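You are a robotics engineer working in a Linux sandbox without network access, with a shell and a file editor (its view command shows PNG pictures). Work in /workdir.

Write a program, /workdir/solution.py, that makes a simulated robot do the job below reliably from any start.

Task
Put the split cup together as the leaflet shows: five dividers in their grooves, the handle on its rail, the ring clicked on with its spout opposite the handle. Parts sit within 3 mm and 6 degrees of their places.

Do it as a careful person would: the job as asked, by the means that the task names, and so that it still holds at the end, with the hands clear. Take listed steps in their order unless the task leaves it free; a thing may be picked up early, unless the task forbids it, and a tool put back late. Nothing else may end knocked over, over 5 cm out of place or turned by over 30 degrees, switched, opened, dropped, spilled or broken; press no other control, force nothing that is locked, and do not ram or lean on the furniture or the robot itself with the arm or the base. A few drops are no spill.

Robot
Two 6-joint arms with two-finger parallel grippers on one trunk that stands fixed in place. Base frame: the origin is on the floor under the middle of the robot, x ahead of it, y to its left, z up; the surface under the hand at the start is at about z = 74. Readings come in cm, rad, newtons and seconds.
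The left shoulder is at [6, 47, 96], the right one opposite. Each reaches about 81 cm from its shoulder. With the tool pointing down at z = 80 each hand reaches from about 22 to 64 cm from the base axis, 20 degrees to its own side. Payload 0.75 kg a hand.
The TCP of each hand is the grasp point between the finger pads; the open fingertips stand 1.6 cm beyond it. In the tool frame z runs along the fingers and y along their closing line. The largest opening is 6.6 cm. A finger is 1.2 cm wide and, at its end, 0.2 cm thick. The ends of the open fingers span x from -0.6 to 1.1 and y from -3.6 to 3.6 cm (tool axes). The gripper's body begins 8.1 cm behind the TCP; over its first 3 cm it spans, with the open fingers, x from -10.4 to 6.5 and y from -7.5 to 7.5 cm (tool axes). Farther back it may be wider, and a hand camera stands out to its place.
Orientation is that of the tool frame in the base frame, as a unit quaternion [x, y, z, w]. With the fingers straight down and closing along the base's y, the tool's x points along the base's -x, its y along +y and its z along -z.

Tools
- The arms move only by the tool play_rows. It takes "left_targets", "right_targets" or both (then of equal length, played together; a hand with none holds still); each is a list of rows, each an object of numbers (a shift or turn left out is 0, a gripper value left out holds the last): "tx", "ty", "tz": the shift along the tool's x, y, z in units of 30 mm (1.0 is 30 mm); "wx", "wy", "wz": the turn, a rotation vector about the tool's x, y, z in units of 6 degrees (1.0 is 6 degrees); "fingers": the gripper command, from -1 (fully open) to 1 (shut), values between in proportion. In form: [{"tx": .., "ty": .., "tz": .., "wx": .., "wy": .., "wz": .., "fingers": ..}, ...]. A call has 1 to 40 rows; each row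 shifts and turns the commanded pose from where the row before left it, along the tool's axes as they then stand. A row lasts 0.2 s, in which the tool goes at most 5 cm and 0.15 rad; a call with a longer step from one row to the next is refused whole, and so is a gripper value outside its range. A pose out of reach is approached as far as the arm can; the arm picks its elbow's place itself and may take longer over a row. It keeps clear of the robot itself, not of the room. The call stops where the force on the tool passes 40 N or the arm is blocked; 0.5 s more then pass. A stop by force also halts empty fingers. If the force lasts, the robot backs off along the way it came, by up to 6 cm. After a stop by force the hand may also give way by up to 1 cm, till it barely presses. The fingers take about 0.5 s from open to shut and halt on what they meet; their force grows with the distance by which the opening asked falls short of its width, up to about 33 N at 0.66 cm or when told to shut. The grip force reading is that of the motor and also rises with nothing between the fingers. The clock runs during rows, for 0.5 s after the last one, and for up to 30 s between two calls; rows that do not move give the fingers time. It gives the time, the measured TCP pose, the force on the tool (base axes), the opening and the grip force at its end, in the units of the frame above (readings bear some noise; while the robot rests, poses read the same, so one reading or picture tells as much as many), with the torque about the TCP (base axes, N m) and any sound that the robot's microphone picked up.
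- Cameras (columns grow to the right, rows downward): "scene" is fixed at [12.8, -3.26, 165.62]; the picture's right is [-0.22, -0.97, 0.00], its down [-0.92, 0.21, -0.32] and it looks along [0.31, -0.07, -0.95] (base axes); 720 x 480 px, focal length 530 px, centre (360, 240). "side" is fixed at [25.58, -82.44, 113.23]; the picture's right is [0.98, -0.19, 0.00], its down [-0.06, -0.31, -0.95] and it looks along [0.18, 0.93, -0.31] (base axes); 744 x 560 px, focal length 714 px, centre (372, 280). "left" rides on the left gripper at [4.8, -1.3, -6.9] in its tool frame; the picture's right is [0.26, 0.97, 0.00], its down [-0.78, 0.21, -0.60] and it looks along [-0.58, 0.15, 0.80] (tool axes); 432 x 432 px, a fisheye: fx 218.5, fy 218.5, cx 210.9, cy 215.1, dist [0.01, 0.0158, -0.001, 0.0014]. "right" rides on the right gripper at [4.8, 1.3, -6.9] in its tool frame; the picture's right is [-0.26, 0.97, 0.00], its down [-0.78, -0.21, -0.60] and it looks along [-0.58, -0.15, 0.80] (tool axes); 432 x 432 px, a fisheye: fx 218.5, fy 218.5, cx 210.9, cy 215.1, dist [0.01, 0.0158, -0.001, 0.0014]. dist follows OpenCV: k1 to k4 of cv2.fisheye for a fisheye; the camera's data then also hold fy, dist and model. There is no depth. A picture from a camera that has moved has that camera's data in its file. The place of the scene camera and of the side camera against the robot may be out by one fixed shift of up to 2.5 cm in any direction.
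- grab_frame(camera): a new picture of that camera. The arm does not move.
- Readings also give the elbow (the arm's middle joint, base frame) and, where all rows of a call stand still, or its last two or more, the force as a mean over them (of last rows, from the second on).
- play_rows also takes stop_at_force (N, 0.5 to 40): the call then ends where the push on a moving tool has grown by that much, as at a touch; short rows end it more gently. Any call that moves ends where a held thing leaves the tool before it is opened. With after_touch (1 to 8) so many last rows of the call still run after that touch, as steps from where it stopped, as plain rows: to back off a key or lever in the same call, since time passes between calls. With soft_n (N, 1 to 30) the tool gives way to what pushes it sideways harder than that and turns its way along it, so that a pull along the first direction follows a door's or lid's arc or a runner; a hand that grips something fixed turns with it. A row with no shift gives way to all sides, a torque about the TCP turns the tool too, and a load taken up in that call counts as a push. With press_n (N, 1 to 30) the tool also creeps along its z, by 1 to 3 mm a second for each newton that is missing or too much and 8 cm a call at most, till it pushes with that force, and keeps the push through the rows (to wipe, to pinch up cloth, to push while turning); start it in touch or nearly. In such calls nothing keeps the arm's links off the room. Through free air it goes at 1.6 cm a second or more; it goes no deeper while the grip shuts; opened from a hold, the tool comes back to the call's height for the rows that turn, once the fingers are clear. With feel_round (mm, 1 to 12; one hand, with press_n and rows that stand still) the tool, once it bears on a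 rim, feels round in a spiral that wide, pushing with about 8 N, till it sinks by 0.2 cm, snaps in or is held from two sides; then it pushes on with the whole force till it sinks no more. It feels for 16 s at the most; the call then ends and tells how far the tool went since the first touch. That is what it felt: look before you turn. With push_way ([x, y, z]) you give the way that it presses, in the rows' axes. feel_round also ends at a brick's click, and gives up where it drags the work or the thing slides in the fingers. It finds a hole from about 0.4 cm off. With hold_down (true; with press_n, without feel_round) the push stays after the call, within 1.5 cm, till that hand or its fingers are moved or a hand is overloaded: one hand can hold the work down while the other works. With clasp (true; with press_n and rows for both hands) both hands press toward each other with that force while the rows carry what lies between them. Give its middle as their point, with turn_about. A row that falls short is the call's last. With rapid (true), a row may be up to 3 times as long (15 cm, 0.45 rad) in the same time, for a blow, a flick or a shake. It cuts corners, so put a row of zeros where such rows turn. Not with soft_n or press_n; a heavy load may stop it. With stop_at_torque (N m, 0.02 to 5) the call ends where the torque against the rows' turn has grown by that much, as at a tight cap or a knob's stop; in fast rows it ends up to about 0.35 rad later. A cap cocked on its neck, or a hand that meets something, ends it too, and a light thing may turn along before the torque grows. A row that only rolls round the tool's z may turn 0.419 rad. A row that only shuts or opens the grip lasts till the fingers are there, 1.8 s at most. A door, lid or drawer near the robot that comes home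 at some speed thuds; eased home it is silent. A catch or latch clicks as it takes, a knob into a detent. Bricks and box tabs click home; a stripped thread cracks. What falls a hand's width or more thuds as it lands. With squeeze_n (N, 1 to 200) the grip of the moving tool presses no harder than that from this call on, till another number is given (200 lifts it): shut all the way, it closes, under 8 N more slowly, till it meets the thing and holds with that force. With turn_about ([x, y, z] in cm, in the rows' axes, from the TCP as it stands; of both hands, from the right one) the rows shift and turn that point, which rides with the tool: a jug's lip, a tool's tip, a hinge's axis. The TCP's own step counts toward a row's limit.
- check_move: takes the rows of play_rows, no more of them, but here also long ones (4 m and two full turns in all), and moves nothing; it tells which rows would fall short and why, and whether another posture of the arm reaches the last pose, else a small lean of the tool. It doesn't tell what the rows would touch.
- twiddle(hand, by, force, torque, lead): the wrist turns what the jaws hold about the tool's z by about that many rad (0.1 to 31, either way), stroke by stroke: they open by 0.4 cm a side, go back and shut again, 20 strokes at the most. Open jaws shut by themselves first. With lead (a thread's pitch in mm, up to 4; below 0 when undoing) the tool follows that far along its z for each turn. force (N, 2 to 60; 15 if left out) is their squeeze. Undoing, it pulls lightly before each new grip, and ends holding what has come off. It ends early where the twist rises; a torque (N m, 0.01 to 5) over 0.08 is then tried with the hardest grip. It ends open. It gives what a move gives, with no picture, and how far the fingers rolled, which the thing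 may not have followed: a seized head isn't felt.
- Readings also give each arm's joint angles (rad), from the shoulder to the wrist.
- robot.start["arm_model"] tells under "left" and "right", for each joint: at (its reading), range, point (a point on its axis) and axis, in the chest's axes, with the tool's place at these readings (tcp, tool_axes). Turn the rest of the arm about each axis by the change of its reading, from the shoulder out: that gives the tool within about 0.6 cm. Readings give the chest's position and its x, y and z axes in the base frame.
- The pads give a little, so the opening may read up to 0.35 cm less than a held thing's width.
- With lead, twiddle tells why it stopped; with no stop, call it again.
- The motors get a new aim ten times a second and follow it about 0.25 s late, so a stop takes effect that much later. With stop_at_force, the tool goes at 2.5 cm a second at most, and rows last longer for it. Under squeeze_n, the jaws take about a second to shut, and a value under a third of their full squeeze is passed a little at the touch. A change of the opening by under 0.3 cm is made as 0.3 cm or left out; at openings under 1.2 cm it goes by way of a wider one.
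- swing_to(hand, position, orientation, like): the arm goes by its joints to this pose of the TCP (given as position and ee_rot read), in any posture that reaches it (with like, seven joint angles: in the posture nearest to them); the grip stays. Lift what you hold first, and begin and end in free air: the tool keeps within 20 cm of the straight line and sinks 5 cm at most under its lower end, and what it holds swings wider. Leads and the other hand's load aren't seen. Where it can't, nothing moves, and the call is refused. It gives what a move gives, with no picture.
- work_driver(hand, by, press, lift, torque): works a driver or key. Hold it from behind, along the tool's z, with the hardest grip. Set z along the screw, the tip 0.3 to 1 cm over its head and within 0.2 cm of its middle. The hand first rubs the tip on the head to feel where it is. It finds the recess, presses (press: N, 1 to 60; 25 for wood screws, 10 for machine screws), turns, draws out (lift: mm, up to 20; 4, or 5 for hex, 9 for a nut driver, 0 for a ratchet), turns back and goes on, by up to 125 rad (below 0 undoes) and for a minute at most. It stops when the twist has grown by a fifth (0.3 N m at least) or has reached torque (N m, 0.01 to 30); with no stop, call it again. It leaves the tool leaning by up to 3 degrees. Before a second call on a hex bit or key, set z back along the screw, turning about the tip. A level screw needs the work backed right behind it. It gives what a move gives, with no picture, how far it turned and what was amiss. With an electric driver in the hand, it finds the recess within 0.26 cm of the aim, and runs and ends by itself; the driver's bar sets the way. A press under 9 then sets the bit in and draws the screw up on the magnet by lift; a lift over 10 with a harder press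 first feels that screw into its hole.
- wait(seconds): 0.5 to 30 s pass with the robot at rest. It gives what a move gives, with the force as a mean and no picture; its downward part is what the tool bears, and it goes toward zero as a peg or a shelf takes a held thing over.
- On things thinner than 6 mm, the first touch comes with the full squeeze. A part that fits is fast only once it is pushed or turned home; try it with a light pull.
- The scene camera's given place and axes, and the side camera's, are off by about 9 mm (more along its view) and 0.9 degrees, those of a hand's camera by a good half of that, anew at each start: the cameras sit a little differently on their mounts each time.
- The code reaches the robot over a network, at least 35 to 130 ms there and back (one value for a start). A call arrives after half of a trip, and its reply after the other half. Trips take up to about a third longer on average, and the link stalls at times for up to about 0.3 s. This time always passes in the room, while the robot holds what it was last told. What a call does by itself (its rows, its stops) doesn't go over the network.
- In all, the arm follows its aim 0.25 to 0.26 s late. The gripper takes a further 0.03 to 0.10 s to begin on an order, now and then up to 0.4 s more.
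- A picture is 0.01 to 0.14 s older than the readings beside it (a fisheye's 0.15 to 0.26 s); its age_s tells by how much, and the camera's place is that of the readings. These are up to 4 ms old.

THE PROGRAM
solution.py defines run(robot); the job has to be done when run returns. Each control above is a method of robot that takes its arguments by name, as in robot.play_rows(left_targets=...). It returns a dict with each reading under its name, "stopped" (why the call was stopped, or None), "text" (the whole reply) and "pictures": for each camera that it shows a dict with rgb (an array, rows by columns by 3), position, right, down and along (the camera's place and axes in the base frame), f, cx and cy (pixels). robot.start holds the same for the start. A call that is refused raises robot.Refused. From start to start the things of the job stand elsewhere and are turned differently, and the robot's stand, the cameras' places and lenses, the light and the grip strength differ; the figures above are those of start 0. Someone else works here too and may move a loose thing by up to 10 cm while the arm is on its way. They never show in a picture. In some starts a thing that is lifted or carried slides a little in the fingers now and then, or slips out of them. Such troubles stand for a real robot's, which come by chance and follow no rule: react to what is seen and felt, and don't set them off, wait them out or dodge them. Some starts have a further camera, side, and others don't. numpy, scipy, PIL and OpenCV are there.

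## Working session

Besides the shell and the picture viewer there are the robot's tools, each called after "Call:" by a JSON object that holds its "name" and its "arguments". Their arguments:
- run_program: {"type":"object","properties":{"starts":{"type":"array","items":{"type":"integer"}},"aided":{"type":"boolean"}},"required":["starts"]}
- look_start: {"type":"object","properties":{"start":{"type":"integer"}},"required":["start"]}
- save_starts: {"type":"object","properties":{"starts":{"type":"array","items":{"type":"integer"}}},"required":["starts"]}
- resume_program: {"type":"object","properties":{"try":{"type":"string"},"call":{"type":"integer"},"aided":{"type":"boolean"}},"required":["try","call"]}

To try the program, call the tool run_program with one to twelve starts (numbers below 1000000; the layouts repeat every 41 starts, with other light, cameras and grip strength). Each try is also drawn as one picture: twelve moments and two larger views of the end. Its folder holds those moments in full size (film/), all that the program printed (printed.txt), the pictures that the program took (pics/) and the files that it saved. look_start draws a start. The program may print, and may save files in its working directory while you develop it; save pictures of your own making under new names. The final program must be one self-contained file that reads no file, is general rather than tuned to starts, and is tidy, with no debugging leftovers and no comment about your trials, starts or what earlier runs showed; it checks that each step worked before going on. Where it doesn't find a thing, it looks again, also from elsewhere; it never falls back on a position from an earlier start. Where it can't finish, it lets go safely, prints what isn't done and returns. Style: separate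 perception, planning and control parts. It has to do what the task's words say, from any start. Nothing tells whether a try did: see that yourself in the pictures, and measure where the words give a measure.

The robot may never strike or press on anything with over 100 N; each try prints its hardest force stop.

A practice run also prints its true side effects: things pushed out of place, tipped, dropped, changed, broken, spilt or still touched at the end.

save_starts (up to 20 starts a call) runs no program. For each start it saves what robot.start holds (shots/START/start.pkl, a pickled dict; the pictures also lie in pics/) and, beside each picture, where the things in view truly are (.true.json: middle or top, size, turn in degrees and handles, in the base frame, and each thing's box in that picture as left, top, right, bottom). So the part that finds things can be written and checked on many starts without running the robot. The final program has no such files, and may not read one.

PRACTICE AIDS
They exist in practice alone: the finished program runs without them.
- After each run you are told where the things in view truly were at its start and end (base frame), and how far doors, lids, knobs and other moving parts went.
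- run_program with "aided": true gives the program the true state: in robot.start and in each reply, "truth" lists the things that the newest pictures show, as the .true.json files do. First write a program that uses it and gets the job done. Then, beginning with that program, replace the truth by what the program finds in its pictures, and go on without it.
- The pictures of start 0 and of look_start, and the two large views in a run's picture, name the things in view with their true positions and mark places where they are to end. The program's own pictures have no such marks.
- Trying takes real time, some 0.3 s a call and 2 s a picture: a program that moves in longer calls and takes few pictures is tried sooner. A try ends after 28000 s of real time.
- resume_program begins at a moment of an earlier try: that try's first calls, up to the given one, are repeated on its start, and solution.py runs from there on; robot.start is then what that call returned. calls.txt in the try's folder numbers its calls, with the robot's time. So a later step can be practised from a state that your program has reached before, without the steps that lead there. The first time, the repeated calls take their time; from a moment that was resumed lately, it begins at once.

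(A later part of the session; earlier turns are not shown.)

View /workdir/runs/027_start314159/film.png

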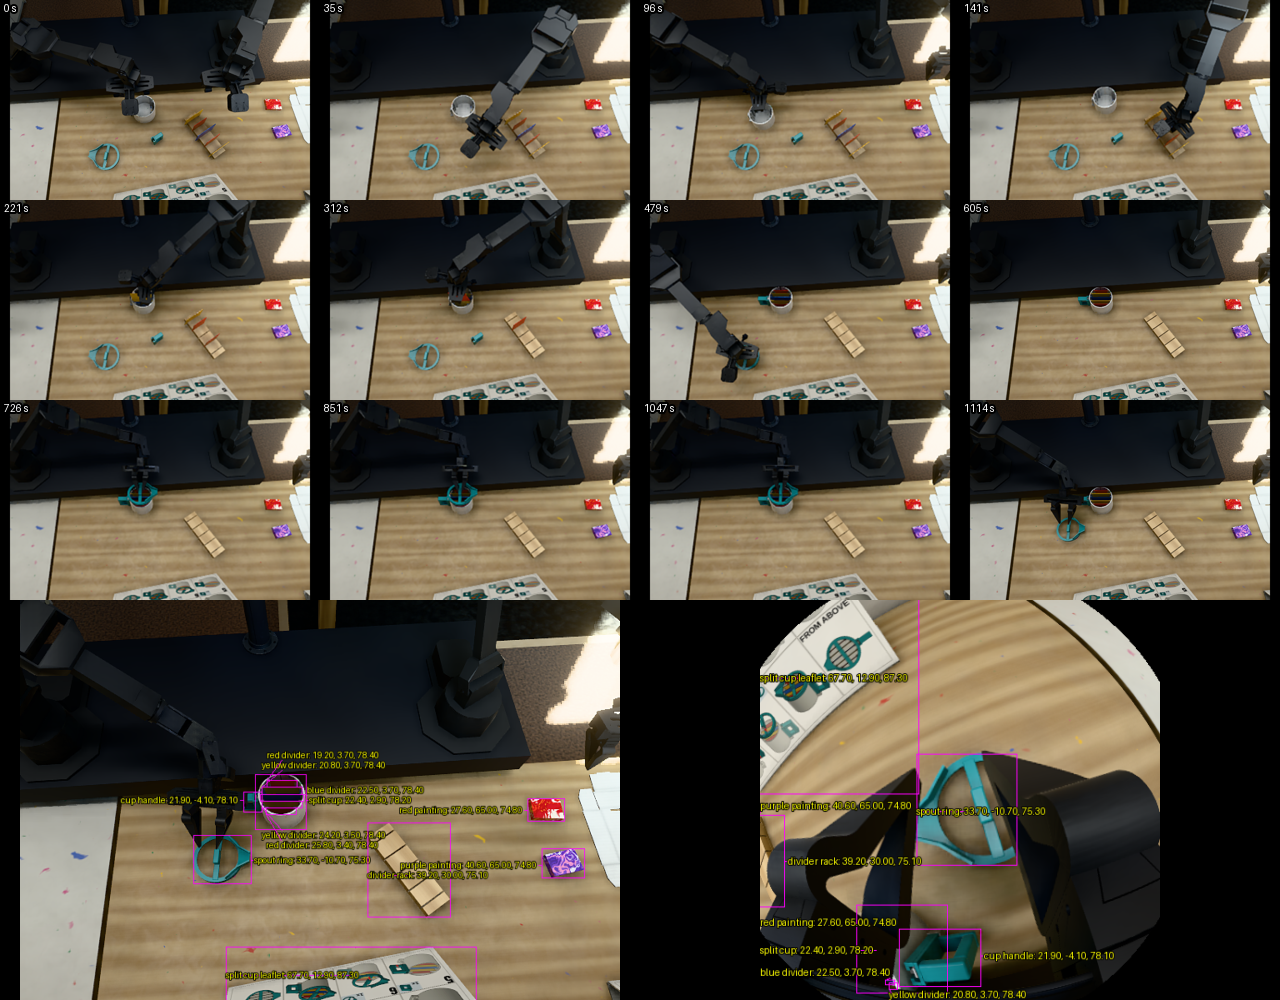

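```bash
cd /workdir/runs/027_start314159; python3 -c "
import cv2,numpy as np
ims=[cv2.resize(cv2.imread('v%03d.jpg'%i),(600,600)) for i in (96,98,100,102,103,106)]
cv2.imwrite('/workdir/view/a.png',np.vstack([np.hstack(ims[:3]),np.hstack(ims[3:])]))"; ls film pics | head -40; cat /workdir/src/40*
```

```text
film:
00_0s.png
01_35s.png
02_96s.png
03_141s.png
04_221s.png
05_312s.png
06_479s.png
07_605s.png
08_726s.png
09_851s.png
10_1047s.png
11_1114s.png

pics:
000_left.json
000_left.png
000_right.json
000_right.png
000_scene.json
000_scene.png
000_side.json
000_side.png
003_left.json
003_left.png
008_right.json
008_right.png
011_scene.json
011_scene.png
015_right.json
015_right.png
021_left.json
021_left.png
025_left.json
025_left.png
029_left.json
029_left.png
036_right.json
036_right.png
040_right.json
# ======================================================================================
# Planning
# ======================================================================================

SAFE_HEIGHT = TABLE + 10.5      # above all the parts
CARRY_HEIGHT = 3.5              # at which things are carried over the free table
DETOUR_COST = 8.0               # of having to move a part before it can be fitted


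def tool_at(position, heading, pitch=0.0):
    """The tool pointing down, its camera behind it; a negative pitch tips the fingers forward."""
    return upright(*position, heading) @ POINTING_DOWN @ turn(Y, pitch)


def parking(hand):
    return tool_at((30, -58 * SIDE[hand], 106), 0, -10 * DEG)


def bearing(hand, spot):
    offset = spot[:2] - shoulder(hand)[:2]
    return np.arctan2(offset[1], offset[0])


def within_reach(joints):
    return (joints[..., 2] > 0.5) & (joints[..., 4] > 0.25) \
        & ((joints > JOINT_LOW + 0.15) & (joints < JOINT_HIGH - 0.15)).all(-1)


def effort(hand, poses):
    """How awkward tool poses are for an arm; infinite if out of reach."""
    joints = joints_for(hand, poses)
    strain = (np.maximum(0, 1.1 - joints[..., 2]) / 0.6) ** 2 + (joints[..., 3] / 1.2) ** 2 \
        + (np.maximum(0, 0.6 - joints[..., 4]) / 0.35) ** 2 + (joints[..., 5] / 2.5) ** 2
    return np.where(within_reach(joints), strain, np.inf)


def clearance(points, obstacles):
    """How far each point is from the nearest obstacle."""
    distances = [shape.hull.distance(apply(inverse(pose), points)) for shape, pose in obstacles]
    return np.min(distances + [np.full(points.shape[:-1], 99.0)], axis=0)


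def swept_points(gap, load=None, grip=None):
    """Points on the hand and on what it holds, in the tool's frame."""
    points = hand_points(round(min(gap, MAX_GAP), 1))
    if load is None:
        return points
    return np.vstack([points, apply(grip, load.shape.points[::4]), apply(grip, load.shape.corners)])


# ---- routes ----

def straight(start, end):
    twist = to_twist(inverse(start) @ end)
    count = int(max(norm(twist[:3]) / 2, norm(twist[3:]) / 0.1)) + 1
    return [between(start, end, step / count) for step in range(1, count + 1)]


def swing(hand, start, end):
    """The way on which all joints turn evenly."""
    first, last = joints_for(hand, start), joints_for(hand, end)
    count = int(np.max(np.abs(last - first) / [0.04, 0.04, 0.06, 0.1, 0.1, 0.1])) + 1
    return [tool_pose(hand, joints) for joints in np.linspace(first, last, count + 1)[1:]]


def route(hand, start, goal, points, obstacles, floors=(SAFE_HEIGHT,)):
    """Tool poses from start to goal that keep the points clear: up to one of the floors, across, and down."""
    def lifted(pose, floor, back):
        pose = shift(z=max(0, floor - apply(pose, points)[:, 2].min())) @ pose
        toward = unit((shoulder(hand) - pose[:3, 3]) * [1, 1, 0])
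        for retreat in range(back, 30, 2):
            if joints_for(hand, shift(*retreat * toward) @ pose)[2] > 0.45:
                break
        return shift(*retreat * toward) @ pose

    def room(poses):
        return clearance(np.array([apply(pose, points) for pose in poses]), obstacles).min()

    def ways():
        if norm((goal - start)[:2, 3]) < 3 and norm(to_twist(inverse(start) @ goal)[3:]) < 0.8:
            yield straight(start, goal)
        for floor, back in [(floor, 0) for floor in floors] + [(floors[-1] + 3, 8), (floors[-1] + 8, 16)]:
            up, over = lifted(start, floor, back), lifted(goal, floor, back)
            yield straight(start, up) + swing(hand, up, over) + straight(over, goal)

    needed, best = min(1.5, room([start, goal]) - 0.3), (-np.inf, None)
    for poses in ways():
        joints = joints_for(hand, np.array([start] + poses))
        if np.abs(np.diff(joints, axis=0)).max() < 0.6 and np.abs(joints[1:, 3]).max() < 2.2:
            best = max(best, (room(poses), poses), key=lambda option: option[0])
            if best[0] >= needed:
                break
    return best[1] if best[0] >= min(needed, 0.3) else None


def viewpoint(hand, mount, target, heading, ahead, obstacles):
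    """A tool pose from which the camera sees a point at this angle ahead of the tool's axis; or None."""
    for pitch in np.array([-10, 0, -20, -30, -40]) * DEG:
        tool = tool_at((0, 0, 0), heading, pitch)
        camera = target - 20 * tool_at((0, 0, 0), heading, pitch - ahead)[:3, 2]
        pose = shift(*camera - apply(tool, mount[:3, 3])) @ tool
        if np.isfinite(effort(hand, pose)) and clearance(apply(pose, swept_points(MAX_GAP)), obstacles).min() > 2:
            return pose
    return None


# ---- grasps ----

@dataclass
class Grasp:
    hand: str
    pose: np.ndarray        # of the tool, in the thing's frame
    opening: float
    width: float            # of the thing between the fingers
    for_fitting: bool       # so that the camera can guide the thing into the cup
    cost: float


def entry_way(shape, tool):
    """The poses, relative to its seat, through which a part goes into the cup when the tool has this pose on it.

    At the third pose the part leans on the cup on one side only, and that side then guides the rest in.
    """
    ahead = -np.sign(tool[:2, 0])
    if shape is HANDLE:
        return [shift(outward, 0, height - HANDLE_SEAT[2, 3])
                for outward, height in ((0.25, 9.2), (0.25, 8.0), (-0.12, 7.7), (-0.05, 7.0), (0, 5.6))]
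    if shape is RING:
        return [shift(0, ahead[1] * outward, height - RING_SEAT[2, 3])
                @ about((0, ahead[1] * 5.2, 0), turn(X, -ahead[1] * lean * DEG))
                for outward, height, lean in ((0.35, 9.3, 9), (0.35, 8.1, 9), (-0.3, 8.0, 9), (-0.35, 7.9, 3.6), (-0.25, 7.6, 0))]
    width, poses = DIVIDER_WIDTH[shape.colour], []
    for outward, height, raised in ((-0.3, 9.3, 1.4), (-0.3, 7.8, 1.4), (0.2, 7.55, 1.4), (0.25, 7.1, 1.0), (0.15, 6.4, 0.4)):
        outward -= (CUP_HEIGHT - height) * raised / width * (outward > 0)       # its edge leans on the rim
        poses.append(shift(ahead[0] * outward, 0, height - CUP_FLOOR)
                     @ about((ahead[0] * width / 2, 0, 0), turn(Y, ahead[0] * raised / width)))
    return poses


def table_effort(way, poses):
    """How awkward it is to take or leave a thing at these poses."""
    return (effort(way.hand, poses @ way.pose) + effort(way.hand, shift(z=4) @ poses @ way.pose)) / 2


def seat_effort(way, shape, seats):
    """How awkward it is to fit a part at these seats."""
    above = shift(z=1) @ entry_way(shape, way.pose)[0]
    return (effort(way.hand, seats @ way.pose) + 2 * effort(way.hand, seats @ above @ way.pose)) / 3


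def grasps_of(thing, for_fitting, hands=SIDE):
    def varied(position, headings, pitches, opening, width):
        return [Grasp(hand, tool_at(position, heading * DEG, pitch * DEG), opening, width, for_fitting, abs(pitch - pitches[0]) / 20)
                for hand in hands for heading in headings for pitch in pitches]

    leans = (0, -10, 10) if for_fitting else (0, -15, -30, -42)
    if thing.shape is CUP:
        wall = (CUP_RADIUS + CUP_BORE) / 2
        return [grasp for side in BOTH for grasp in varied((0, side * wall, CUP_HEIGHT - 0.1), (0, 180), leans, 1.5, 0.25)]
    if thing.shape is HANDLE:
        leans += () if for_fitting else (-54,)
        return varied((0.55, 0, HANDLE_HEIGHT - 0.7), (0,) if for_fitting else (0, 180), leans, 4.2, 1.72) \
            + varied((0, 0, HANDLE_HEIGHT - 0.3), () if for_fitting else (90, -90), leans, MAX_GAP, 5.0)
    if thing.shape is RING:
        return varied((0, 0, 2.9), (90, -90), leans, 3.4, 1.08) \
            + varied((0, 0, 2.9), () if for_fitting else (0, 180), leans, 5.2, 3.06)
    return varied((0, 0, DIVIDER_HEIGHT - 1.0), (0, 180), (-22, -30, -38, -10), 3.0, DIVIDER_THICKNESS)


def crowding(grasp, pose, obstacles):
    """The cost of the hand's nearness to other things when it has a thing at this pose."""
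    room = clearance(apply(pose @ grasp.pose, swept_points(grasp.opening)), obstacles).min()
    return max(0, 2.5 - room) if room > 0.5 else np.inf


def ways_at(ways, pose, obstacles):
    """Those of these grasps with which a thing can be taken from, or left at, a pose."""
    return with_costs(with_costs(ways, lambda way: table_effort(way, pose)), lambda way: crowding(way, pose, obstacles))


def ways_to_take(scene, thing, for_fitting, *ignoring):
    """The grasps, with their hands and costs, by which a thing can be taken from where it is."""
    if thing.grasp:
        return [thing.grasp]
    obstacles = scene.standing(*scene.neighbours(thing), *ignoring)
    return ways_at(grasps_of(thing, for_fitting, scene.free_hands), thing.pose, obstacles)


def with_costs(ways, further_cost):
    """Those grasps that remain possible with a further cost, cheapest first."""
    ways = [replace(way, cost=way.cost + further_cost(way)) for way in ways]
    return sorted((way for way in ways if np.isfinite(way.cost)), key=lambda way: way.cost)


def cheapest(ways, further_costs):
    """The least cost over these grasps, for each of many places."""
    return functools.reduce(np.minimum, (way.cost + further_costs(way) for way in ways), np.inf)


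def equal_seats(part, seat):
    return [seat, seat @ turn(Z, np.pi)] if part.is_divider else [seat]


def ways_to_seat(scene, part, seat, ways):
    """Those of these grasps with which a part can be fitted at a seat."""
    end, obstacles = scene.cup.pose @ seat, scene.standing(part, scene.cup)
    return with_costs(ways, lambda way: seat_effort(way, part.shape, end) + crowding(way, end, obstacles))


def plan_fitting(scene, parts, seat):
    """The part, the seat and the grasp with which a place in the cup is easiest to fill; or None."""
    options = []
    for part in [part for part in parts if part.grasp] or parts:
        ways = ways_to_take(scene, part, True)
        options += [(part, turned, way) for turned in equal_seats(part, seat) for way in ways_to_seat(scene, part, turned, ways)]
    return min(options, key=lambda option: option[2].cost, default=None)


# ---- places on the table ----

def footprint(corners):
    """Points round and within the shadow that these corners cast straight down."""
    loop = corners[ConvexHull(corners[:, :2]).vertices, :2]
    loop = np.vstack([loop, loop[0]])
    run = np.r_[0, np.cumsum(norm(np.diff(loop, axis=0)))]
    rim = np.stack([np.interp(np.arange(0, run[-1], 1.4), run, column) for column in loop.T], -1)
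    return np.vstack([rim, rim[::4] / 2])


def standing_places(scene, thing, yaws):
    """Upright poses on the free table, and the cost of their nearness to other things."""
    spots = np.array(list(itertools.product(range(20, 62, 2), range(-36, 36, 2), [TABLE])), float)
    poses = np.array([turn(Z, yaw) for yaw in yaws for _ in spots])
    poses[:, :3, 3] = np.tile(spots, (len(yaws), 1))
    corners = thing.shape.corners
    if thing is scene.cup:
        corners = np.vstack([corners, apply(HANDLE_SEAT, HANDLE.corners)])
    points = footprint(corners) @ poses[:, :3, :2].transpose(0, 2, 1) + poses[:, None, :3, 3] + 0.9 * Z
    room = np.minimum(clearance(points, scene.standing(thing)), -scene.table.distance(points)).min(1)
    return poses[room > 2], 0.6 * np.maximum(0, 5 - room[room > 2]) + 4 * np.maximum(0, 2.8 - room[room > 2])


def plan_move(scene, thing, poses, costs, next_ways=None):
    """The cheapest of these places to which a thing can be carried: the place, the grasp and the cost; or None.

    next_ways: grasps of which one must be possible there afterwards.
    """
    ways, obstacles = ways_to_take(scene, thing, False), scene.standing(thing)
    order = costs + 0.7 * cheapest(ways, lambda way: table_effort(way, poses))
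    for index in np.argsort(order)[:min(100, np.isfinite(order).sum())]:
        possible = ways_at(ways, poses[index], obstacles)
        if possible and (next_ways is None or ways_at(next_ways, poses[index], obstacles)):
            return poses[index], possible[0], costs[index]
    return None


def work_left(scene, cup_poses):
    """How hard the remaining parts are to fit with the cup at each of these poses; the next one counts most."""
    total, weight = 0, 2.0
    for part, seat in scene.open_seats():
        def seating(way):
            return np.min([seat_effort(way, part.shape, cup_poses @ turned) for turned in equal_seats(part, seat)], axis=0)

        cost = cheapest(ways_to_take(scene, part, True, scene.cup), seating)
        if not part.is_divider and not part.grasp:
            movers = {way.hand for way in ways_to_take(scene, part, False, scene.cup)}
            for hand in SIDE:
                detours = 1 if hand in movers else 2
                cost = np.minimum(cost, detours * DETOUR_COST + cheapest(grasps_of(part, True, [hand]), seating))
        total, weight = total + weight * np.minimum(cost, 3 * DETOUR_COST) * (0.4 if part.is_divider else 1), 1.0
    return total


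def plan_cup_move(scene, forced):
    """A clearly better place for the cup, and the grasp that takes it there; or None."""
    poses, costs = standing_places(scene, scene.cup, np.arange(0, 360, 15) * DEG)
    if forced:
        costs += 3 * np.maximum(0, 6 - norm((poses - scene.cup.pose)[:, :2, 3]))
    plan = plan_move(scene, scene.cup, poses, costs + work_left(scene, poses))
    note('cup plan', plan and (plan[0], plan[1].hand, plan[1].cost, plan[2]), work_left(scene, scene.cup.pose))  #D
    return plan[:2] if plan and (forced or plan[2] < work_left(scene, scene.cup.pose) - 2.5) else None


def plan_part_move(scene, part, seat):
    """A place from which a part can be fitted, or else taken by the other hand, and the grasp that takes it there; or None."""
    poses, costs = standing_places(scene, part, np.arange(0, 360, 20) * DEG)
    costs += 0.02 * norm((poses - part.pose)[:, :2, 3])
    fitting = ways_to_seat(scene, part, seat, grasps_of(part, True))
    for ways in (fitting, grasps_of(part, False, {way.hand for way in fitting})):
        plan = plan_move(scene, part, poses, costs + cheapest(ways, lambda way: table_effort(way, poses)), ways)
        if plan:
            return plan[:2]
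    return None


def plan_rack_move(scene):
    """A divider, a grasp and how far to slide the rack along its length by them; None if it may stay.

    The rack is slid to bring its far end within reach, and back once that isn't needed.
    """
    racked = [divider for divider in scene.dividers if divider.slot is not None]
    if not racked:
        return None
    slides = np.arange(-12, 13)
    poses = np.array([scene.rack.pose @ shift(y=slide) for slide in slides])
    outline = np.array([apply(pose, [(x, y, 0.9) for x in (-4.8, 0, 4.8) for y in np.linspace(-10.5, 10.5, 8)]) for pose in poses])
    room = np.minimum(clearance(outline, scene.standing(scene.rack, *racked)), 2 - scene.table.distance(outline)).min(1)
    costs = 0.8 * np.maximum(0, np.abs(slides + scene.rack_slid) - 2.5) + 0.05 * np.abs(slides)
    for divider in racked:
        costs += np.minimum(20, cheapest(grasps_of(divider, True), lambda way: table_effort(way, slot_pose(poses, divider.slot))))
    for index in np.argsort(costs):
        passed = (slides * slides[index] > 0) & (np.abs(slides) <= abs(slides[index]))
        if costs[index] < costs[slides == 0] - 1.5 and room[passed].min() > min(1.5, room[slides == 0] - 0.2):
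            options = [(divider, way, slides[index]) for divider in racked
                       for way in with_costs(ways_to_take(scene, divider, True),
                                             lambda way: table_effort(way, slot_pose(poses[index], divider.slot)))]
            if options:
                return min(options, key=lambda option: option[1].cost)
    return None


def plan_set_down(scene, thing):
    """A free place near by for a thing that is in a hand; or None."""
    poses, costs = standing_places(scene, thing, yaw_of(thing.pose) + np.array([0, 30, -30, 60, -60]) * DEG)
    plan = plan_move(scene, thing, poses, costs + 0.2 * norm((poses - thing.pose)[:, :2, 3]))
    return plan and plan[0]
```

View /workdir/view/a.png

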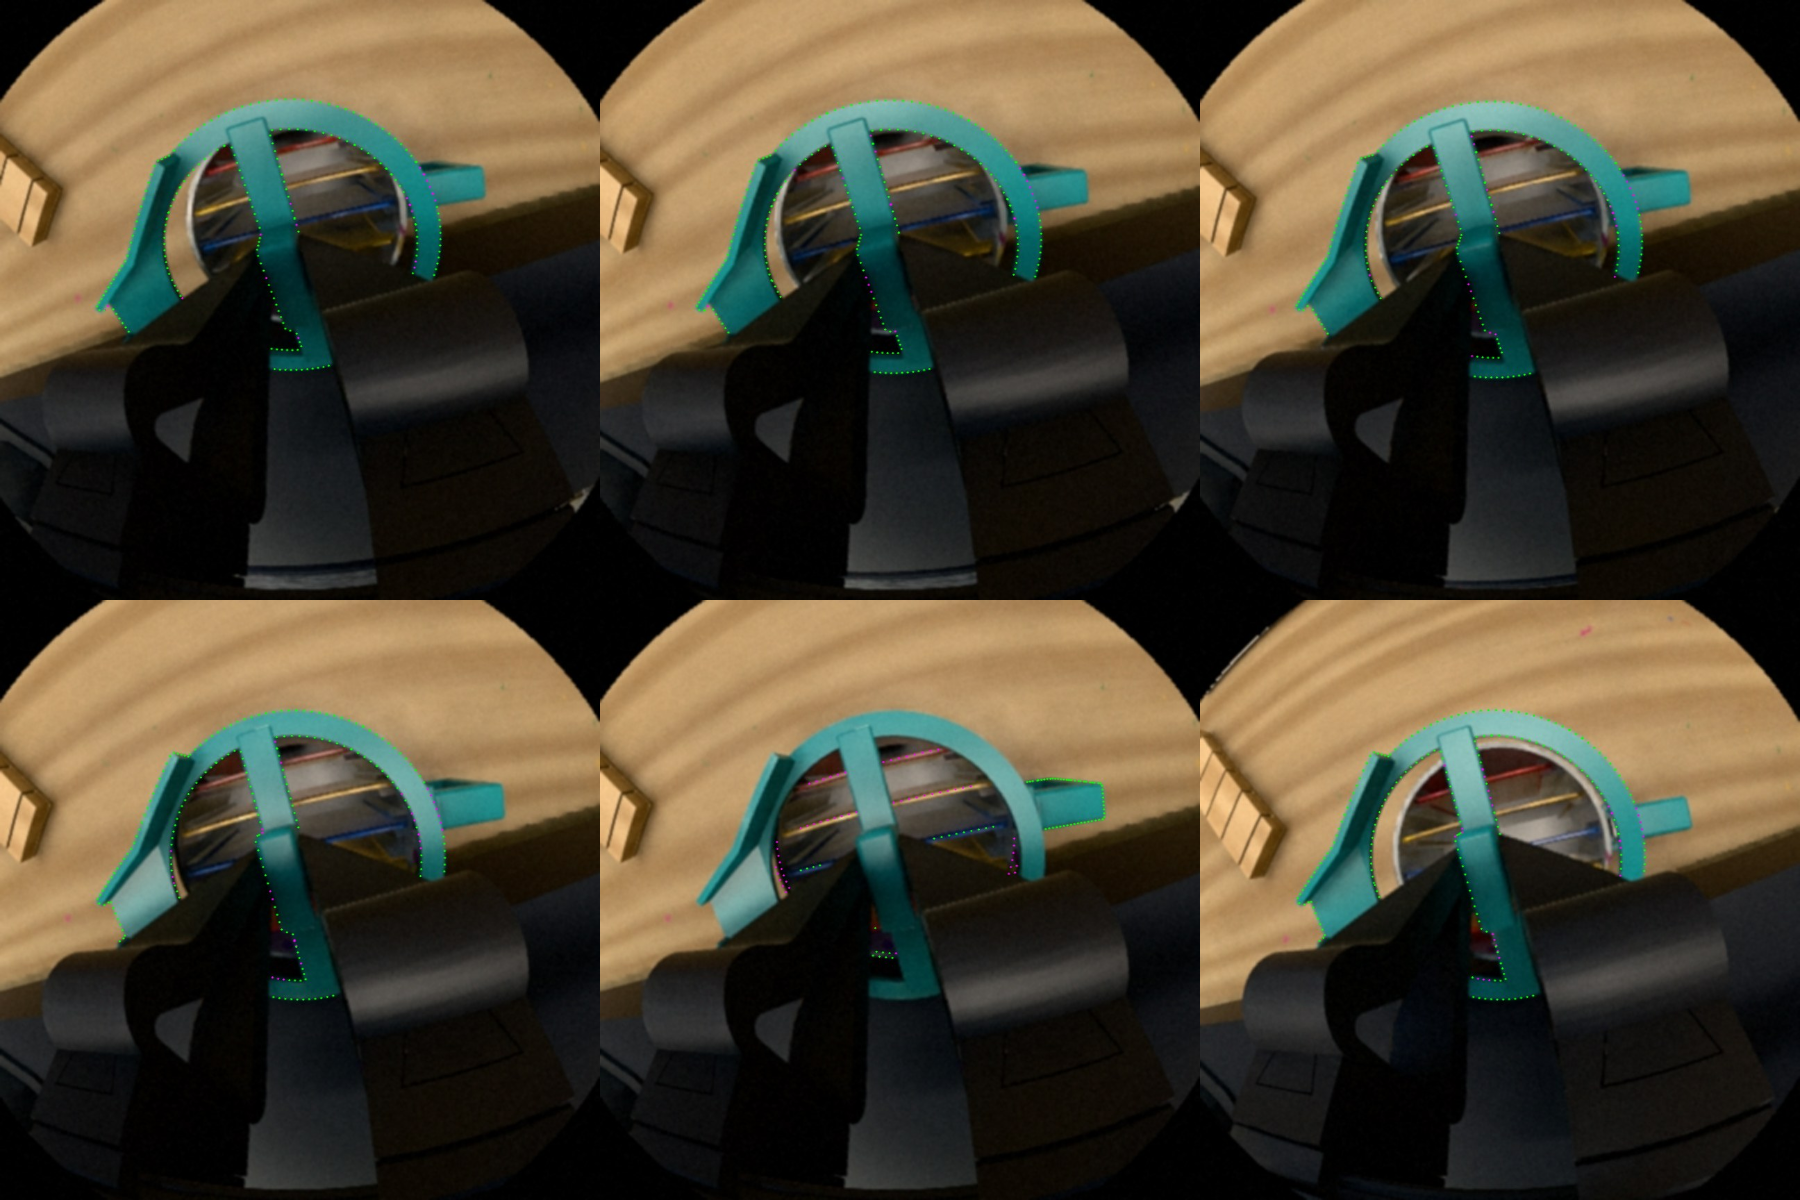

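```bash
cd /workdir/runs/027_start314159; python3 -c "
import cv2,numpy as np
a=cv2.imread('pics/000_side.png'); b=cv2.imread('film/08_726s.png'); print(a.shape,b.shape)
b=cv2.resize(b,None,fx=560/b.shape[0],fy=560/b.shape[0])
cv2.imwrite('/workdir/view/a.png',np.hstack([a,b]))"; cat pics/000_side.json | head -50; cat /workdir/src/35*; cat /workdir/src/10*
```

```text
(560, 744, 3) (400, 640, 3)
{"position": [-2.15, 79.57, 117.78], "right": [-0.9064, -0.4224, 0.0], "down": [-0.1323, 0.2838, -0.9497], "along": [0.4012, -0.8608, -0.3131], "f": 769.3, "cx": 372.0, "cy": 280.0, "age_s": 0.034}# ======================================================================================
# The scene and its tracking
# ======================================================================================

ALL_YAWS = np.arange(0, 360, 10) * DEG
STANDING = np.array([1.5, 1.5, 0.03, 0.004, 0.004, 0.2])     # doubt about a thing just found on the table
JUST_LEFT = STANDING * [0.4, 0.4, 1, 1, 1, 0.3]
IN_RACK = np.array([1.0, 1.0, 0.08, 0.035, 0.004, 0.08])


@dataclass(eq=False)
class Thing:
    name: str
    shape: Shape
    marks: list = None
    pose: np.ndarray = None
    seen_close: bool = False    # a hand's camera has found it where it now stands
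    seat: np.ndarray = None     # its place in the cup, once it is there
    slot: int = None            # a divider's place in the rack, while it is there
    grasp: object = None        # how it is held, while it is in a hand
    times_lost: int = 0

    @property
    def is_divider(self):
        return self.shape in DIVIDERS.values()

    @property
    def is_astray(self):
        """Whether it is a divider that is neither in the rack, nor in a hand, nor in the cup."""
        return self.is_divider and self.slot is None and self.seat is None and not self.grasp


class Scene:
    """What is known of the things on the table."""

    def __init__(self):
        self.cup = Thing("cup", CUP, CUP_MARKS)
        self.handle = Thing("handle", HANDLE, HANDLE_MARKS)
        self.ring = Thing("ring", RING, RING_MARKS)
        self.dividers = [Thing(colour + " divider", DIVIDERS[colour], slot=slot) for colour, slot in RACK_SLOTS]
        self.rack = Thing("rack", RACK)
        self.leaflet = Thing("leaflet", LEAFLET, LEAFLET_MARKS)
        self.table = None
        self.rack_slid = 0      # how far the robot has slid the rack along its length
        self.parts = self.dividers + [self.handle, self.ring]

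    @property
    def empty_grooves(self):
        taken = [divider.seat[1, 3] for divider in self.dividers if divider.seat is not None]
        return [groove for groove in GROOVES if divider_seat(*groove)[1, 3] not in taken]

    @property
    def fitted(self):
        return [(part.shape, part.seat) for part in self.parts if part.seat is not None]

    @property
    def racked(self):
        return [(divider.shape.colour, divider.slot) for divider in self.dividers if divider.slot is not None]

    @property
    def free_hands(self):
        return [hand for hand in SIDE if not any(thing.grasp and thing.grasp.hand == hand for thing in [self.cup] + self.parts)]

    @property
    def loose_things(self):
        """What stands on the table by itself and is still needed."""
        things = [self.cup] + [self.rack] * bool(self.racked) + [self.ring, self.handle]
        return [thing for thing in things if thing.seat is None and not thing.grasp]

    def loose_dividers(self, colour):
        """The dividers of a colour that aren't in the cup; one that is in a hand comes first."""
        dividers = [divider for divider in self.dividers if divider.shape.colour == colour and divider.seat is None]
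        return sorted(dividers, key=lambda divider: divider.grasp is None)

    def open_seats(self):
        """The parts that are still to be fitted, with their seats, in the leaflet's order."""
        loose = {colour: self.loose_dividers(colour) for colour in DIVIDERS}
        pairs = [(loose[groove[0]].pop(0), divider_seat(*groove)) for groove in self.empty_grooves]
        return pairs + [(part, seat) for part, seat in ((self.handle, HANDLE_SEAT), (self.ring, RING_SEAT)) if part.seat is None]

    def neighbours(self, thing):
        """What the fingers come close to when they take a thing."""
        return [thing] if thing.slot is None else [self.rack] + self.dividers

    def place_of(self, thing):
        return thing.pose if thing.seat is None else self.cup.pose @ thing.seat

    def standing(self, *without):
        """Shapes and poses of all that isn't in a hand; leaving out the cup leaves out what it holds."""
        things = [thing for thing in [self.cup, self.rack, self.leaflet] + self.parts
                  if thing.pose is not None and not (thing.grasp or thing.is_astray or thing in without)]
        return [(thing.shape, self.place_of(thing)) for thing in things if thing.seat is None or self.cup in things]

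    def is_vacant(self, spots, things):
        """Which spots lie before the leaflet and under nothing but these things."""
        vacant = np.ones(spots.shape[:-1], bool)
        for shape, pose in self.standing(*things):
            local = apply(inverse(pose), spots + 0.9 * Z)
            vacant &= local[..., 1] < LEAFLET.low[1] + 3 if shape is LEAFLET else ~shape.hull.holds(local)
        return vacant


def slot_pose(rack_pose, slot):
    return rack_pose @ shift(0, RACK_PITCH * slot, RACK_FLOOR)


class Eyes:
    """Keeps the scene and the arms' errors up to date from pictures."""

    def __init__(self, robot, scene, estimator):
        self.robot, self.scene, self.estimator = robot, scene, estimator
        self.fixed_cameras = [camera for camera in ("scene", "side") if camera in robot.start["pictures"]]
        self.gains = {}

    def _grab(self, camera):
        return self.robot.grab_frame(camera=camera)["pictures"][camera]

    def overview(self, camera):
        data = self._grab(camera)
        axes = Rotation.from_matrix(np.array([data["right"], data["down"], data["along"]]).T).as_matrix()
        pose = frame(axes, data["position"])
        return Picture(data, pose, Picture(data, pose).table_gains())

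    def camera_pose(self, arm):
        return arm.pose @ self.estimator.mounts[arm.hand]

    def picture(self, arm):
        arm.rest()
        data, pose = self._grab(arm.hand), self.camera_pose(arm)
        self.estimator.moved_to(arm.hand, arm.joints)
        if arm.hand not in self.gains:
            self.gains[arm.hand] = Picture(data, pose).table_gains()
        return Picture(data, pose, self.gains[arm.hand])

    def hand_overview(self, arm):
        picture = self.picture(arm)
        picture.blockers = [(make_fingers(MAX_GAP), inverse(self.estimator.mounts[arm.hand]))]
        return picture

    def calibrate(self, arm):
        """Finds the hand camera's place from the open fingers; tells whether they showed clearly."""
        found = fit(self.picture(arm), make_fingers(MAX_GAP), inverse(nominal_mount(arm.hand)),
                    [0.5, 0.5, 0.5, 0.01, 0.01, 0.01], reach=28)
        note('mount', arm.hand, found)  #D
        if found.support > 0.88:
            self.estimator.mounts[arm.hand] = inverse(found.pose)
        return found.support > 0.88

    def _set_up(self, picture, arm, thing):
        """Tells the picture where it was taken and what may hide the thing in it."""
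        picture.pose, tool = self.camera_pose(arm), inverse(self.estimator.mounts[arm.hand])
        picture.blockers = [(shape, inverse(picture.pose) @ pose) for shape, pose in self.scene.standing(thing)]
        picture.blockers.append((make_fingers(round(min(arm.gap, MAX_GAP), 1)), tool))
        if arm.load and arm.load is not thing:
            picture.blockers.append((arm.load.shape, tool @ arm.grip))

    def _fit(self, picture, thing, guess, slack, reach, prior=None):
        cues = None
        if thing is self.scene.cup:
            cues = functools.partial(cup_cues, empty_grooves=self.scene.empty_grooves, parts=self.scene.fitted)
        return fit(picture, thing.shape, guess, slack, reach, cues, prior)

    # ---- from afar ----

    def spot_furniture(self, picture):
        self.scene.table = table_outline(picture)
        score, pose = candidates(picture, LEAFLET_MARKS, (70, -4), 30, np.arange(-130, -49, 2) * DEG)[0]
        self.scene.leaflet.pose = pose if score > 0.75 else None

    def spot(self, picture, thing):
        """Looks for a thing all over the table; tells whether it is there."""
        if thing is self.scene.rack:
            pose = self._search_rack(picture, thing.pose, 13, 42) if thing.pose is not None else None
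            pose = self._search_rack(picture, upright(42, 10, TABLE, -90 * DEG), 32, 90) if pose is None else pose
            if pose is not None:
                self.place_rack(pose)
            return pose is not None
        best = self._search(picture, thing, (42, -6), 40, [0.5, 0.5, 0.3, 0.01, 0.01, 0.2], 4)
        pose = picture.pose @ best.pose
        note('spot', thing.name, best, pose)  #D
        if best.support < 0.5:
            return False
        if not thing.seen_close or norm((pose - thing.pose)[:2, 3]) > 4:
            self._settle_on(thing, pose)
            thing.seen_close = False
        return True

    # ---- searching ----

    def _settle_on(self, thing, pose):
        self.estimator.put(thing, upright(*pose[:2, 3], TABLE, yaw_of(pose)), STANDING)

    def _search_rack(self, picture, guess, radius, degrees):
        """The rack's pose within this distance and turn of a guess, as its dividers show it; or None."""
        scene, yaws = self.scene, yaw_of(guess) + np.arange(-degrees, degrees + 1, 3) * DEG
        feet = np.array([[(x, RACK_PITCH * slot, 0) for x in (-3, 0, 3)] for _, slot in scene.racked])

        def merit(found):
            score, pose = found
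            taken = ~scene.is_vacant(apply(pose, feet), [scene.rack] + scene.dividers).all(1)
            return score - 0.7 * taken.mean() - 0.1 * norm((pose - guess)[:2, 3]) / radius

        best = max(candidates(picture, rack_marks(scene.racked), guess[:2, 3], radius, yaws, 8), key=merit)
        note('rack', round(best[0], 2), round(merit(best), 2), best[1])  #D
        return best[1] if merit(best) > 0.4 else None

    def place_rack(self, pose):
        self.scene.rack.pose = pose
        for divider in self.scene.dividers:
            if divider.slot is not None:
                self.estimator.put(divider, slot_pose(pose, divider.slot), IN_RACK)
                divider.seen_close = False

    def _search(self, picture, thing, centre, radius, slack, reach):
        """The best fit of a thing that stands on the table somewhere round a spot."""
        allowed = functools.partial(self.scene.is_vacant, things=[thing])
        if thing is not self.scene.cup:
            guesses = candidates(picture, thing.marks, centre, radius, ALL_YAWS, 5, allowed)
            return max((self._fit(picture, thing, inverse(picture.pose) @ pose, slack, reach) for _, pose in guesses),
                       key=Fit.merit)
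        yaws = np.array([0.0 if thing.pose is None else yaw_of(thing.pose)])
        rim = max((fit(picture, CUP, inverse(picture.pose) @ pose, slack[:5] + [0.001], reach, rim_cues)
                   for _, pose in candidates(picture, thing.marks, centre, radius, yaws, 3, allowed)), key=Fit.merit)
        rim.pose = self._turned(picture, rim.pose, np.inf if thing.pose is None else 25 * DEG)
        return self._fit(picture, thing, rim.pose, slack[:5] + [0.02], 3)

    def _turned(self, picture, pose, doubt):
        """The cup's pose with the turn that the picture speaks for most."""
        votes = cup_yaw_votes(picture, pose, self.scene.empty_grooves, self.scene.fitted)
        return pose @ turn(Z, CUP_YAWS[np.argmax(votes - 0.3 * (wrap(CUP_YAWS) / doubt) ** 2)])

    # ---- from a hand's camera ----

    def locate(self, arm, picture, thing, search=True):
        """Measures a thing that stands on the table or in the rack; tells whether the picture shows it."""
        self._set_up(picture, arm, thing)
        found = self._track(arm, picture, thing) if thing.seen_close else None
        if found is None or (search and found.support < 0.8):
            found = self._rediscover(arm, picture, thing, found)
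        note('locate', thing.name, found, picture=picture, thing=thing, eyes=self)  #D
        if not found.is_sound():
            return False
        self.estimator.observe(arm.hand, arm.joints, thing, found)
        thing.seen_close = True
        return True

    def _track(self, arm, picture, thing):
        expected = inverse(picture.pose) @ thing.pose
        doubt = self.estimator.doubt(arm.hand, arm.joints, thing) + [0.08, 0.08, 0.05, 0.005, 0.005, 0.01]
        pixels = picture.focal[0] * norm(doubt[:2]) / norm(apply(expected, thing.shape.pivot))
        reach = float(np.clip(2.5 * pixels, 6, 14))
        if thing is self.scene.cup:
            rim = fit(picture, CUP, expected, np.r_[doubt[:5], 0.001], reach, rim_cues)
            if rim.is_sound():
                return self._fit(picture, thing, self._turned(picture, rim.pose, doubt[5] + 2 * DEG), doubt, 4)
        return self._fit(picture, thing, expected, doubt, reach)

    def _rediscover(self, arm, picture, thing, tracked):
        """Searches round a thing's last place; keeps the tracked fit unless the search finds a better one."""
        slack = [1, 1, 1, 0.06, 0.06, 0.15]
        if thing.slot is None:
            found = self._search(picture, thing, thing.pose[:2, 3], 13, slack, 12)
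        else:
            rack = self._search_rack(picture, self.scene.rack.pose, 13, 42)
            if rack is None:
                rack = self.scene.rack.pose
            elif tracked is None or not tracked.is_sound():
                self.place_rack(rack)
                self._set_up(picture, arm, thing)
            found = self._fit(picture, thing, inverse(picture.pose) @ slot_pose(rack, thing.slot), slack, 12)
        if tracked is not None and tracked.is_sound():
            same = norm(apply(found.pose, thing.shape.pivot) - apply(tracked.pose, thing.shape.pivot)) < 0.4
            if found.merit() < tracked.merit() + 0.05 or (same and thing is self.scene.cup):
                return tracked
        if found.is_sound() and thing.slot is None:
            self._settle_on(thing, picture.pose @ found.pose)
        return found

    def cup_votes(self, arm, picture):
        """The evidence for each turn of the cup in the base frame, by degrees."""
        self._set_up(picture, arm, self.scene.cup)
        pose = inverse(picture.pose) @ self.scene.cup.pose
        votes = cup_yaw_votes(picture, pose, self.scene.empty_grooves, self.scene.fitted)
        return np.roll(votes, round(yaw_of(self.scene.cup.pose) / DEG))

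    def is_seated(self, arm, picture, part):
        """Whether the picture shows a part on its seat in the cup."""
        self._set_up(picture, arm, part)
        pivot, expected = shift(*part.shape.pivot), inverse(picture.pose) @ self.scene.cup.pose @ part.seat
        guess = inverse(picture.pose) @ part.pose if part is self.scene.ring else expected
        slack = [0.01, 0.05, 0.05, 0.002, 0.01, 0.01] if part.is_divider else [0.4, 0.4, 0.4, 0.04, 0.04, 0.1]
        found = fit(picture, part.shape, guess, slack, 12, lambda picture, *where: part_cues(picture, part.shape, *where))
        miss = to_twist(inverse(expected @ pivot) @ found.pose @ pivot)
        note('seated', part.name, found, miss)  #D
        drift = 2.5 if part is self.scene.ring else 0.5     # pressing the ring on drags the cup, whose rim is then hidden
        return found.support > 0.55 and found.count >= 8 and (np.abs(miss) < [drift, drift, 0.55, 0.07, 0.07, 6 * DEG]).all()

    def measure_grip(self, arm, picture):
        """Measures how the held thing sits in the fingers; tells whether the picture shows it."""
        thing, mount = arm.load, self.estimator.mounts[arm.hand]
        self._set_up(picture, arm, thing)
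        across = np.abs(arm.grip[1, :3])
        slack, expected = np.r_[0.5 - 0.4 * across, 0.03 + 0.12 * across], inverse(mount) @ arm.grip
        found = self._fit(picture, thing, expected, slack * [0.25, 0.25, 0.25, 0.15, 0.15, 0.15], 8)
        if found.support < 0.9:
            slides = [arm.grip] if found.support > 0.75 else [
                about((0, 0, 0.8), turn(Y, angle * DEG)) @ arm.grip @ shift(z=-drop)
                for angle in (-24, -12, 0, 12, 24) for drop in (0, 0.7, 1.4, 2.1, 2.7)]
            best = max((self._fit(picture, thing, inverse(mount) @ slid, slack, 12) for slid in slides), key=Fit.merit)
            found = best if best.merit() > found.merit() + 0.1 else found
        note('grip', thing.name, found, mount @ found.pose, picture=picture, thing=thing, eyes=self)  #D
        if found.is_sound():
            arm.grip = mount @ found.pose
            thing.grasp = replace(thing.grasp, pose=inverse(arm.grip), cost=0.0)
        thing.pose = arm.pose @ arm.grip
        return found.is_sound()


# ======================================================================================
# Shapes of the parts and of the hand
# ======================================================================================

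TABLE = 74.0
CUP_RADIUS, CUP_BORE, CUP_HEIGHT, CUP_FLOOR = 5.1, 4.85, 8.5, 0.47
DIVIDER_HEIGHT, DIVIDER_THICKNESS = 7.9, 0.22
DIVIDER_WIDTH = {"blue": 9.5, "yellow": 8.8, "red": 6.6}
GROOVE_OFFSET = {"blue": 0.0, "yellow": 1.72, "red": 3.33}
RIB_END = {"blue": 4.08, "yellow": 3.72, "red": 2.68}
GROOVES = [("blue", 0), ("yellow", 1), ("yellow", -1), ("red", 1), ("red", -1)]    # in the leaflet's order
RACK_PITCH, RACK_FLOOR, RACK_HEIGHT = 4.2, 0.6, 2.2
RACK_SLOTS = [("blue", 0), ("yellow", 2), ("yellow", -2), ("red", 1), ("red", -1)]
HANDLE_HEIGHT, RAIL_TOP = 5.8, 7.3
RING_SKIRT, RING_TOP = 1.05, 2.7
HANDLE_SEAT = shift(7.7, 0, 1.18)                   # places in the cup, whose x axis points to its rail
RING_SEAT = shift(0, 0, CUP_HEIGHT - 0.7)
MAX_GAP, FINGERTIP = 6.6, np.array([0.42, 0, 1.59])
BOTH = (1, -1)


def divider_seat(colour, side):
    return shift(0, side * GROOVE_OFFSET[colour], CUP_FLOOR)


def make_divider(colour):
    half = DIVIDER_WIDTH[colour] / 2
    plate = box((-half, half), (-DIVIDER_THICKNESS / 2, DIVIDER_THICKNESS / 2), (0, DIVIDER_HEIGHT))
    return Shape(colour, [plate], (0, 0, DIVIDER_HEIGHT / 2))


def make_rail():
    return [box((5.0, 6.4), (-1.2, 1.2), (0, 1.2)), box((5.0, 5.65), (-0.4, 0.4), (1.2, 7.0)),
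            box((5.65, 5.95), (-0.75, 0.75), (1.2, RAIL_TOP))]


def make_cup():
    solids = [Tube(CUP_BORE, CUP_RADIUS, 0, CUP_HEIGHT), Tube(0, CUP_BORE, 0, CUP_FLOOR)] + make_rail()
    for (colour, side), end in itertools.product(GROOVES, BOTH):
        y = side * GROOVE_OFFSET[colour]
        solids.append(box((end * RIB_END[colour], end * DIVIDER_WIDTH[colour] / 2), (y - 0.45, y + 0.45), (0, 7.8)))
    return Shape("white", solids, (0, 0, CUP_HEIGHT), spacing=2.0)


def make_handle():
    tall, loop = (0, HANDLE_HEIGHT), (-0.86, 0.86)
    solids = [box((-1.65, -1.32), (-1.2, 1.2), tall), box((1.4, 2.48), loop, (0, 5.77)),
              box((-1.32, 1.4), loop, (0, 0.6)), box((-1.32, 1.4), loop, (4.87, 5.77))]
    for side in BOTH:
        solids += [box((-2.5, -1.65), (0.82 * side, 1.2 * side), tall),
                   box((-2.5, -2.16), (0.46 * side, 0.82 * side), tall)]
    return Shape("teal", solids, (0, 0, HANDLE_HEIGHT / 2), spacing=0.2)


def make_ring():
    top = RING_SKIRT
    solids = [Tube(5.2, 5.45, 0, top - 0.05), Tube(4.565, 5.45, top - 0.05, top),
              box((-0.59, 0.59), (-5, 5), (top - 0.05, top + 0.02)), box((-0.54, 0.54), (-1.53, 1.53), (top, 2.67)),
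              Convex([(x, y * side, z - sink) for x, y, z in ((-7.18, 1.1, 1.83), (-4.6, 2.4, top))
                      for side in BOTH for sink in (0, 0.2)])]
    posts = [(-2.39, 4.83, top), (-4.77, 2.44, top), (-7.35, 1.05, 1.6)]
    for side, wall in itertools.product(BOTH, (posts[:2], posts[1:])):
        solids.append(Convex([(x + 0.2 * inner, (y - 0.27 * inner) * side, z)
                              for x, y, foot in wall for z in (foot, 2.42) for inner in (0, 1)]))
    return Shape("teal", solids, (0, 0, top))


@functools.lru_cache(maxsize=None)
def make_fingers(gap):
    """Both fingers in the tool's frame; only the lines of their tips are used for fitting."""
    def solid(profile, side, thickness):
        return Convex([(x, side * (gap / 2 + 0.099 * (1.59 - z) + outer * thickness(z)), z)
                       for x, z in profile for outer in (0, 1)])

    wedge = [(0.92, 1.59), (-0.08, 1.59), (-2.71, -5.7), (2.37, -5.7)]
    knuckle = circle(0.87, 0, 0.55)[0][:, :2] + (1.97, -5.05)
    root = [(2.3, -5.7), (-2.0, -5.7), (-2.0, -8.1), (2.3, -8.1)]
    solids = [solid(wedge, side, lambda z: 0.135 + 0.316 * (1.59 - z)) for side in BOTH]
    solids += [solid(profile, side, lambda z: 1.9) for profile in (knuckle, root) for side in BOTH]
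    fingers = Shape("black", solids, (4.79, 0, -6.94), spacing=0.15)
    tips = fingers.points[:, 2] > -4.0
    fingers.points, fingers.tangents = fingers.points[tips], fingers.tangents[tips]
    return fingers


@functools.lru_cache(maxsize=None)
def hand_points(gap):
    """Points all over the fingers, the camera and the gripper's body, in the tool's frame."""
    body = [box((3.2, 6.5), (-2.9, 2.9), (-9, -5.6)), box((-4, 4), (-7.5, 7.5), (-14, -8.1)),
            Convex([(x, y, z) for x, z in ((-10.4, -8.1), (-13, -11), (-13, -16), (6.5, -16), (6.5, -8.1))
                    for y in (-3, 3)])]
    solids = make_fingers(gap).solids[:2] + body
    return np.vstack([solid.edges(2.5)[0] for solid in solids] + [solid.corners for solid in solids])


CUP, HANDLE, RING = make_cup(), make_handle(), make_ring()
LEAFLET = Shape("white", [Convex([(x, y, z) for x in (-21, 21) for y, z in ((-9.65, 0), (9.65, 0), (4.4, 26.5))])],
                spacing=2.0)
RACK = Shape("wood", [box((-3, 3), (-10.5, 10.5), (0, RACK_HEIGHT))], spacing=2.0)
DIVIDERS = {colour: make_divider(colour) for colour in DIVIDER_WIDTH}
```

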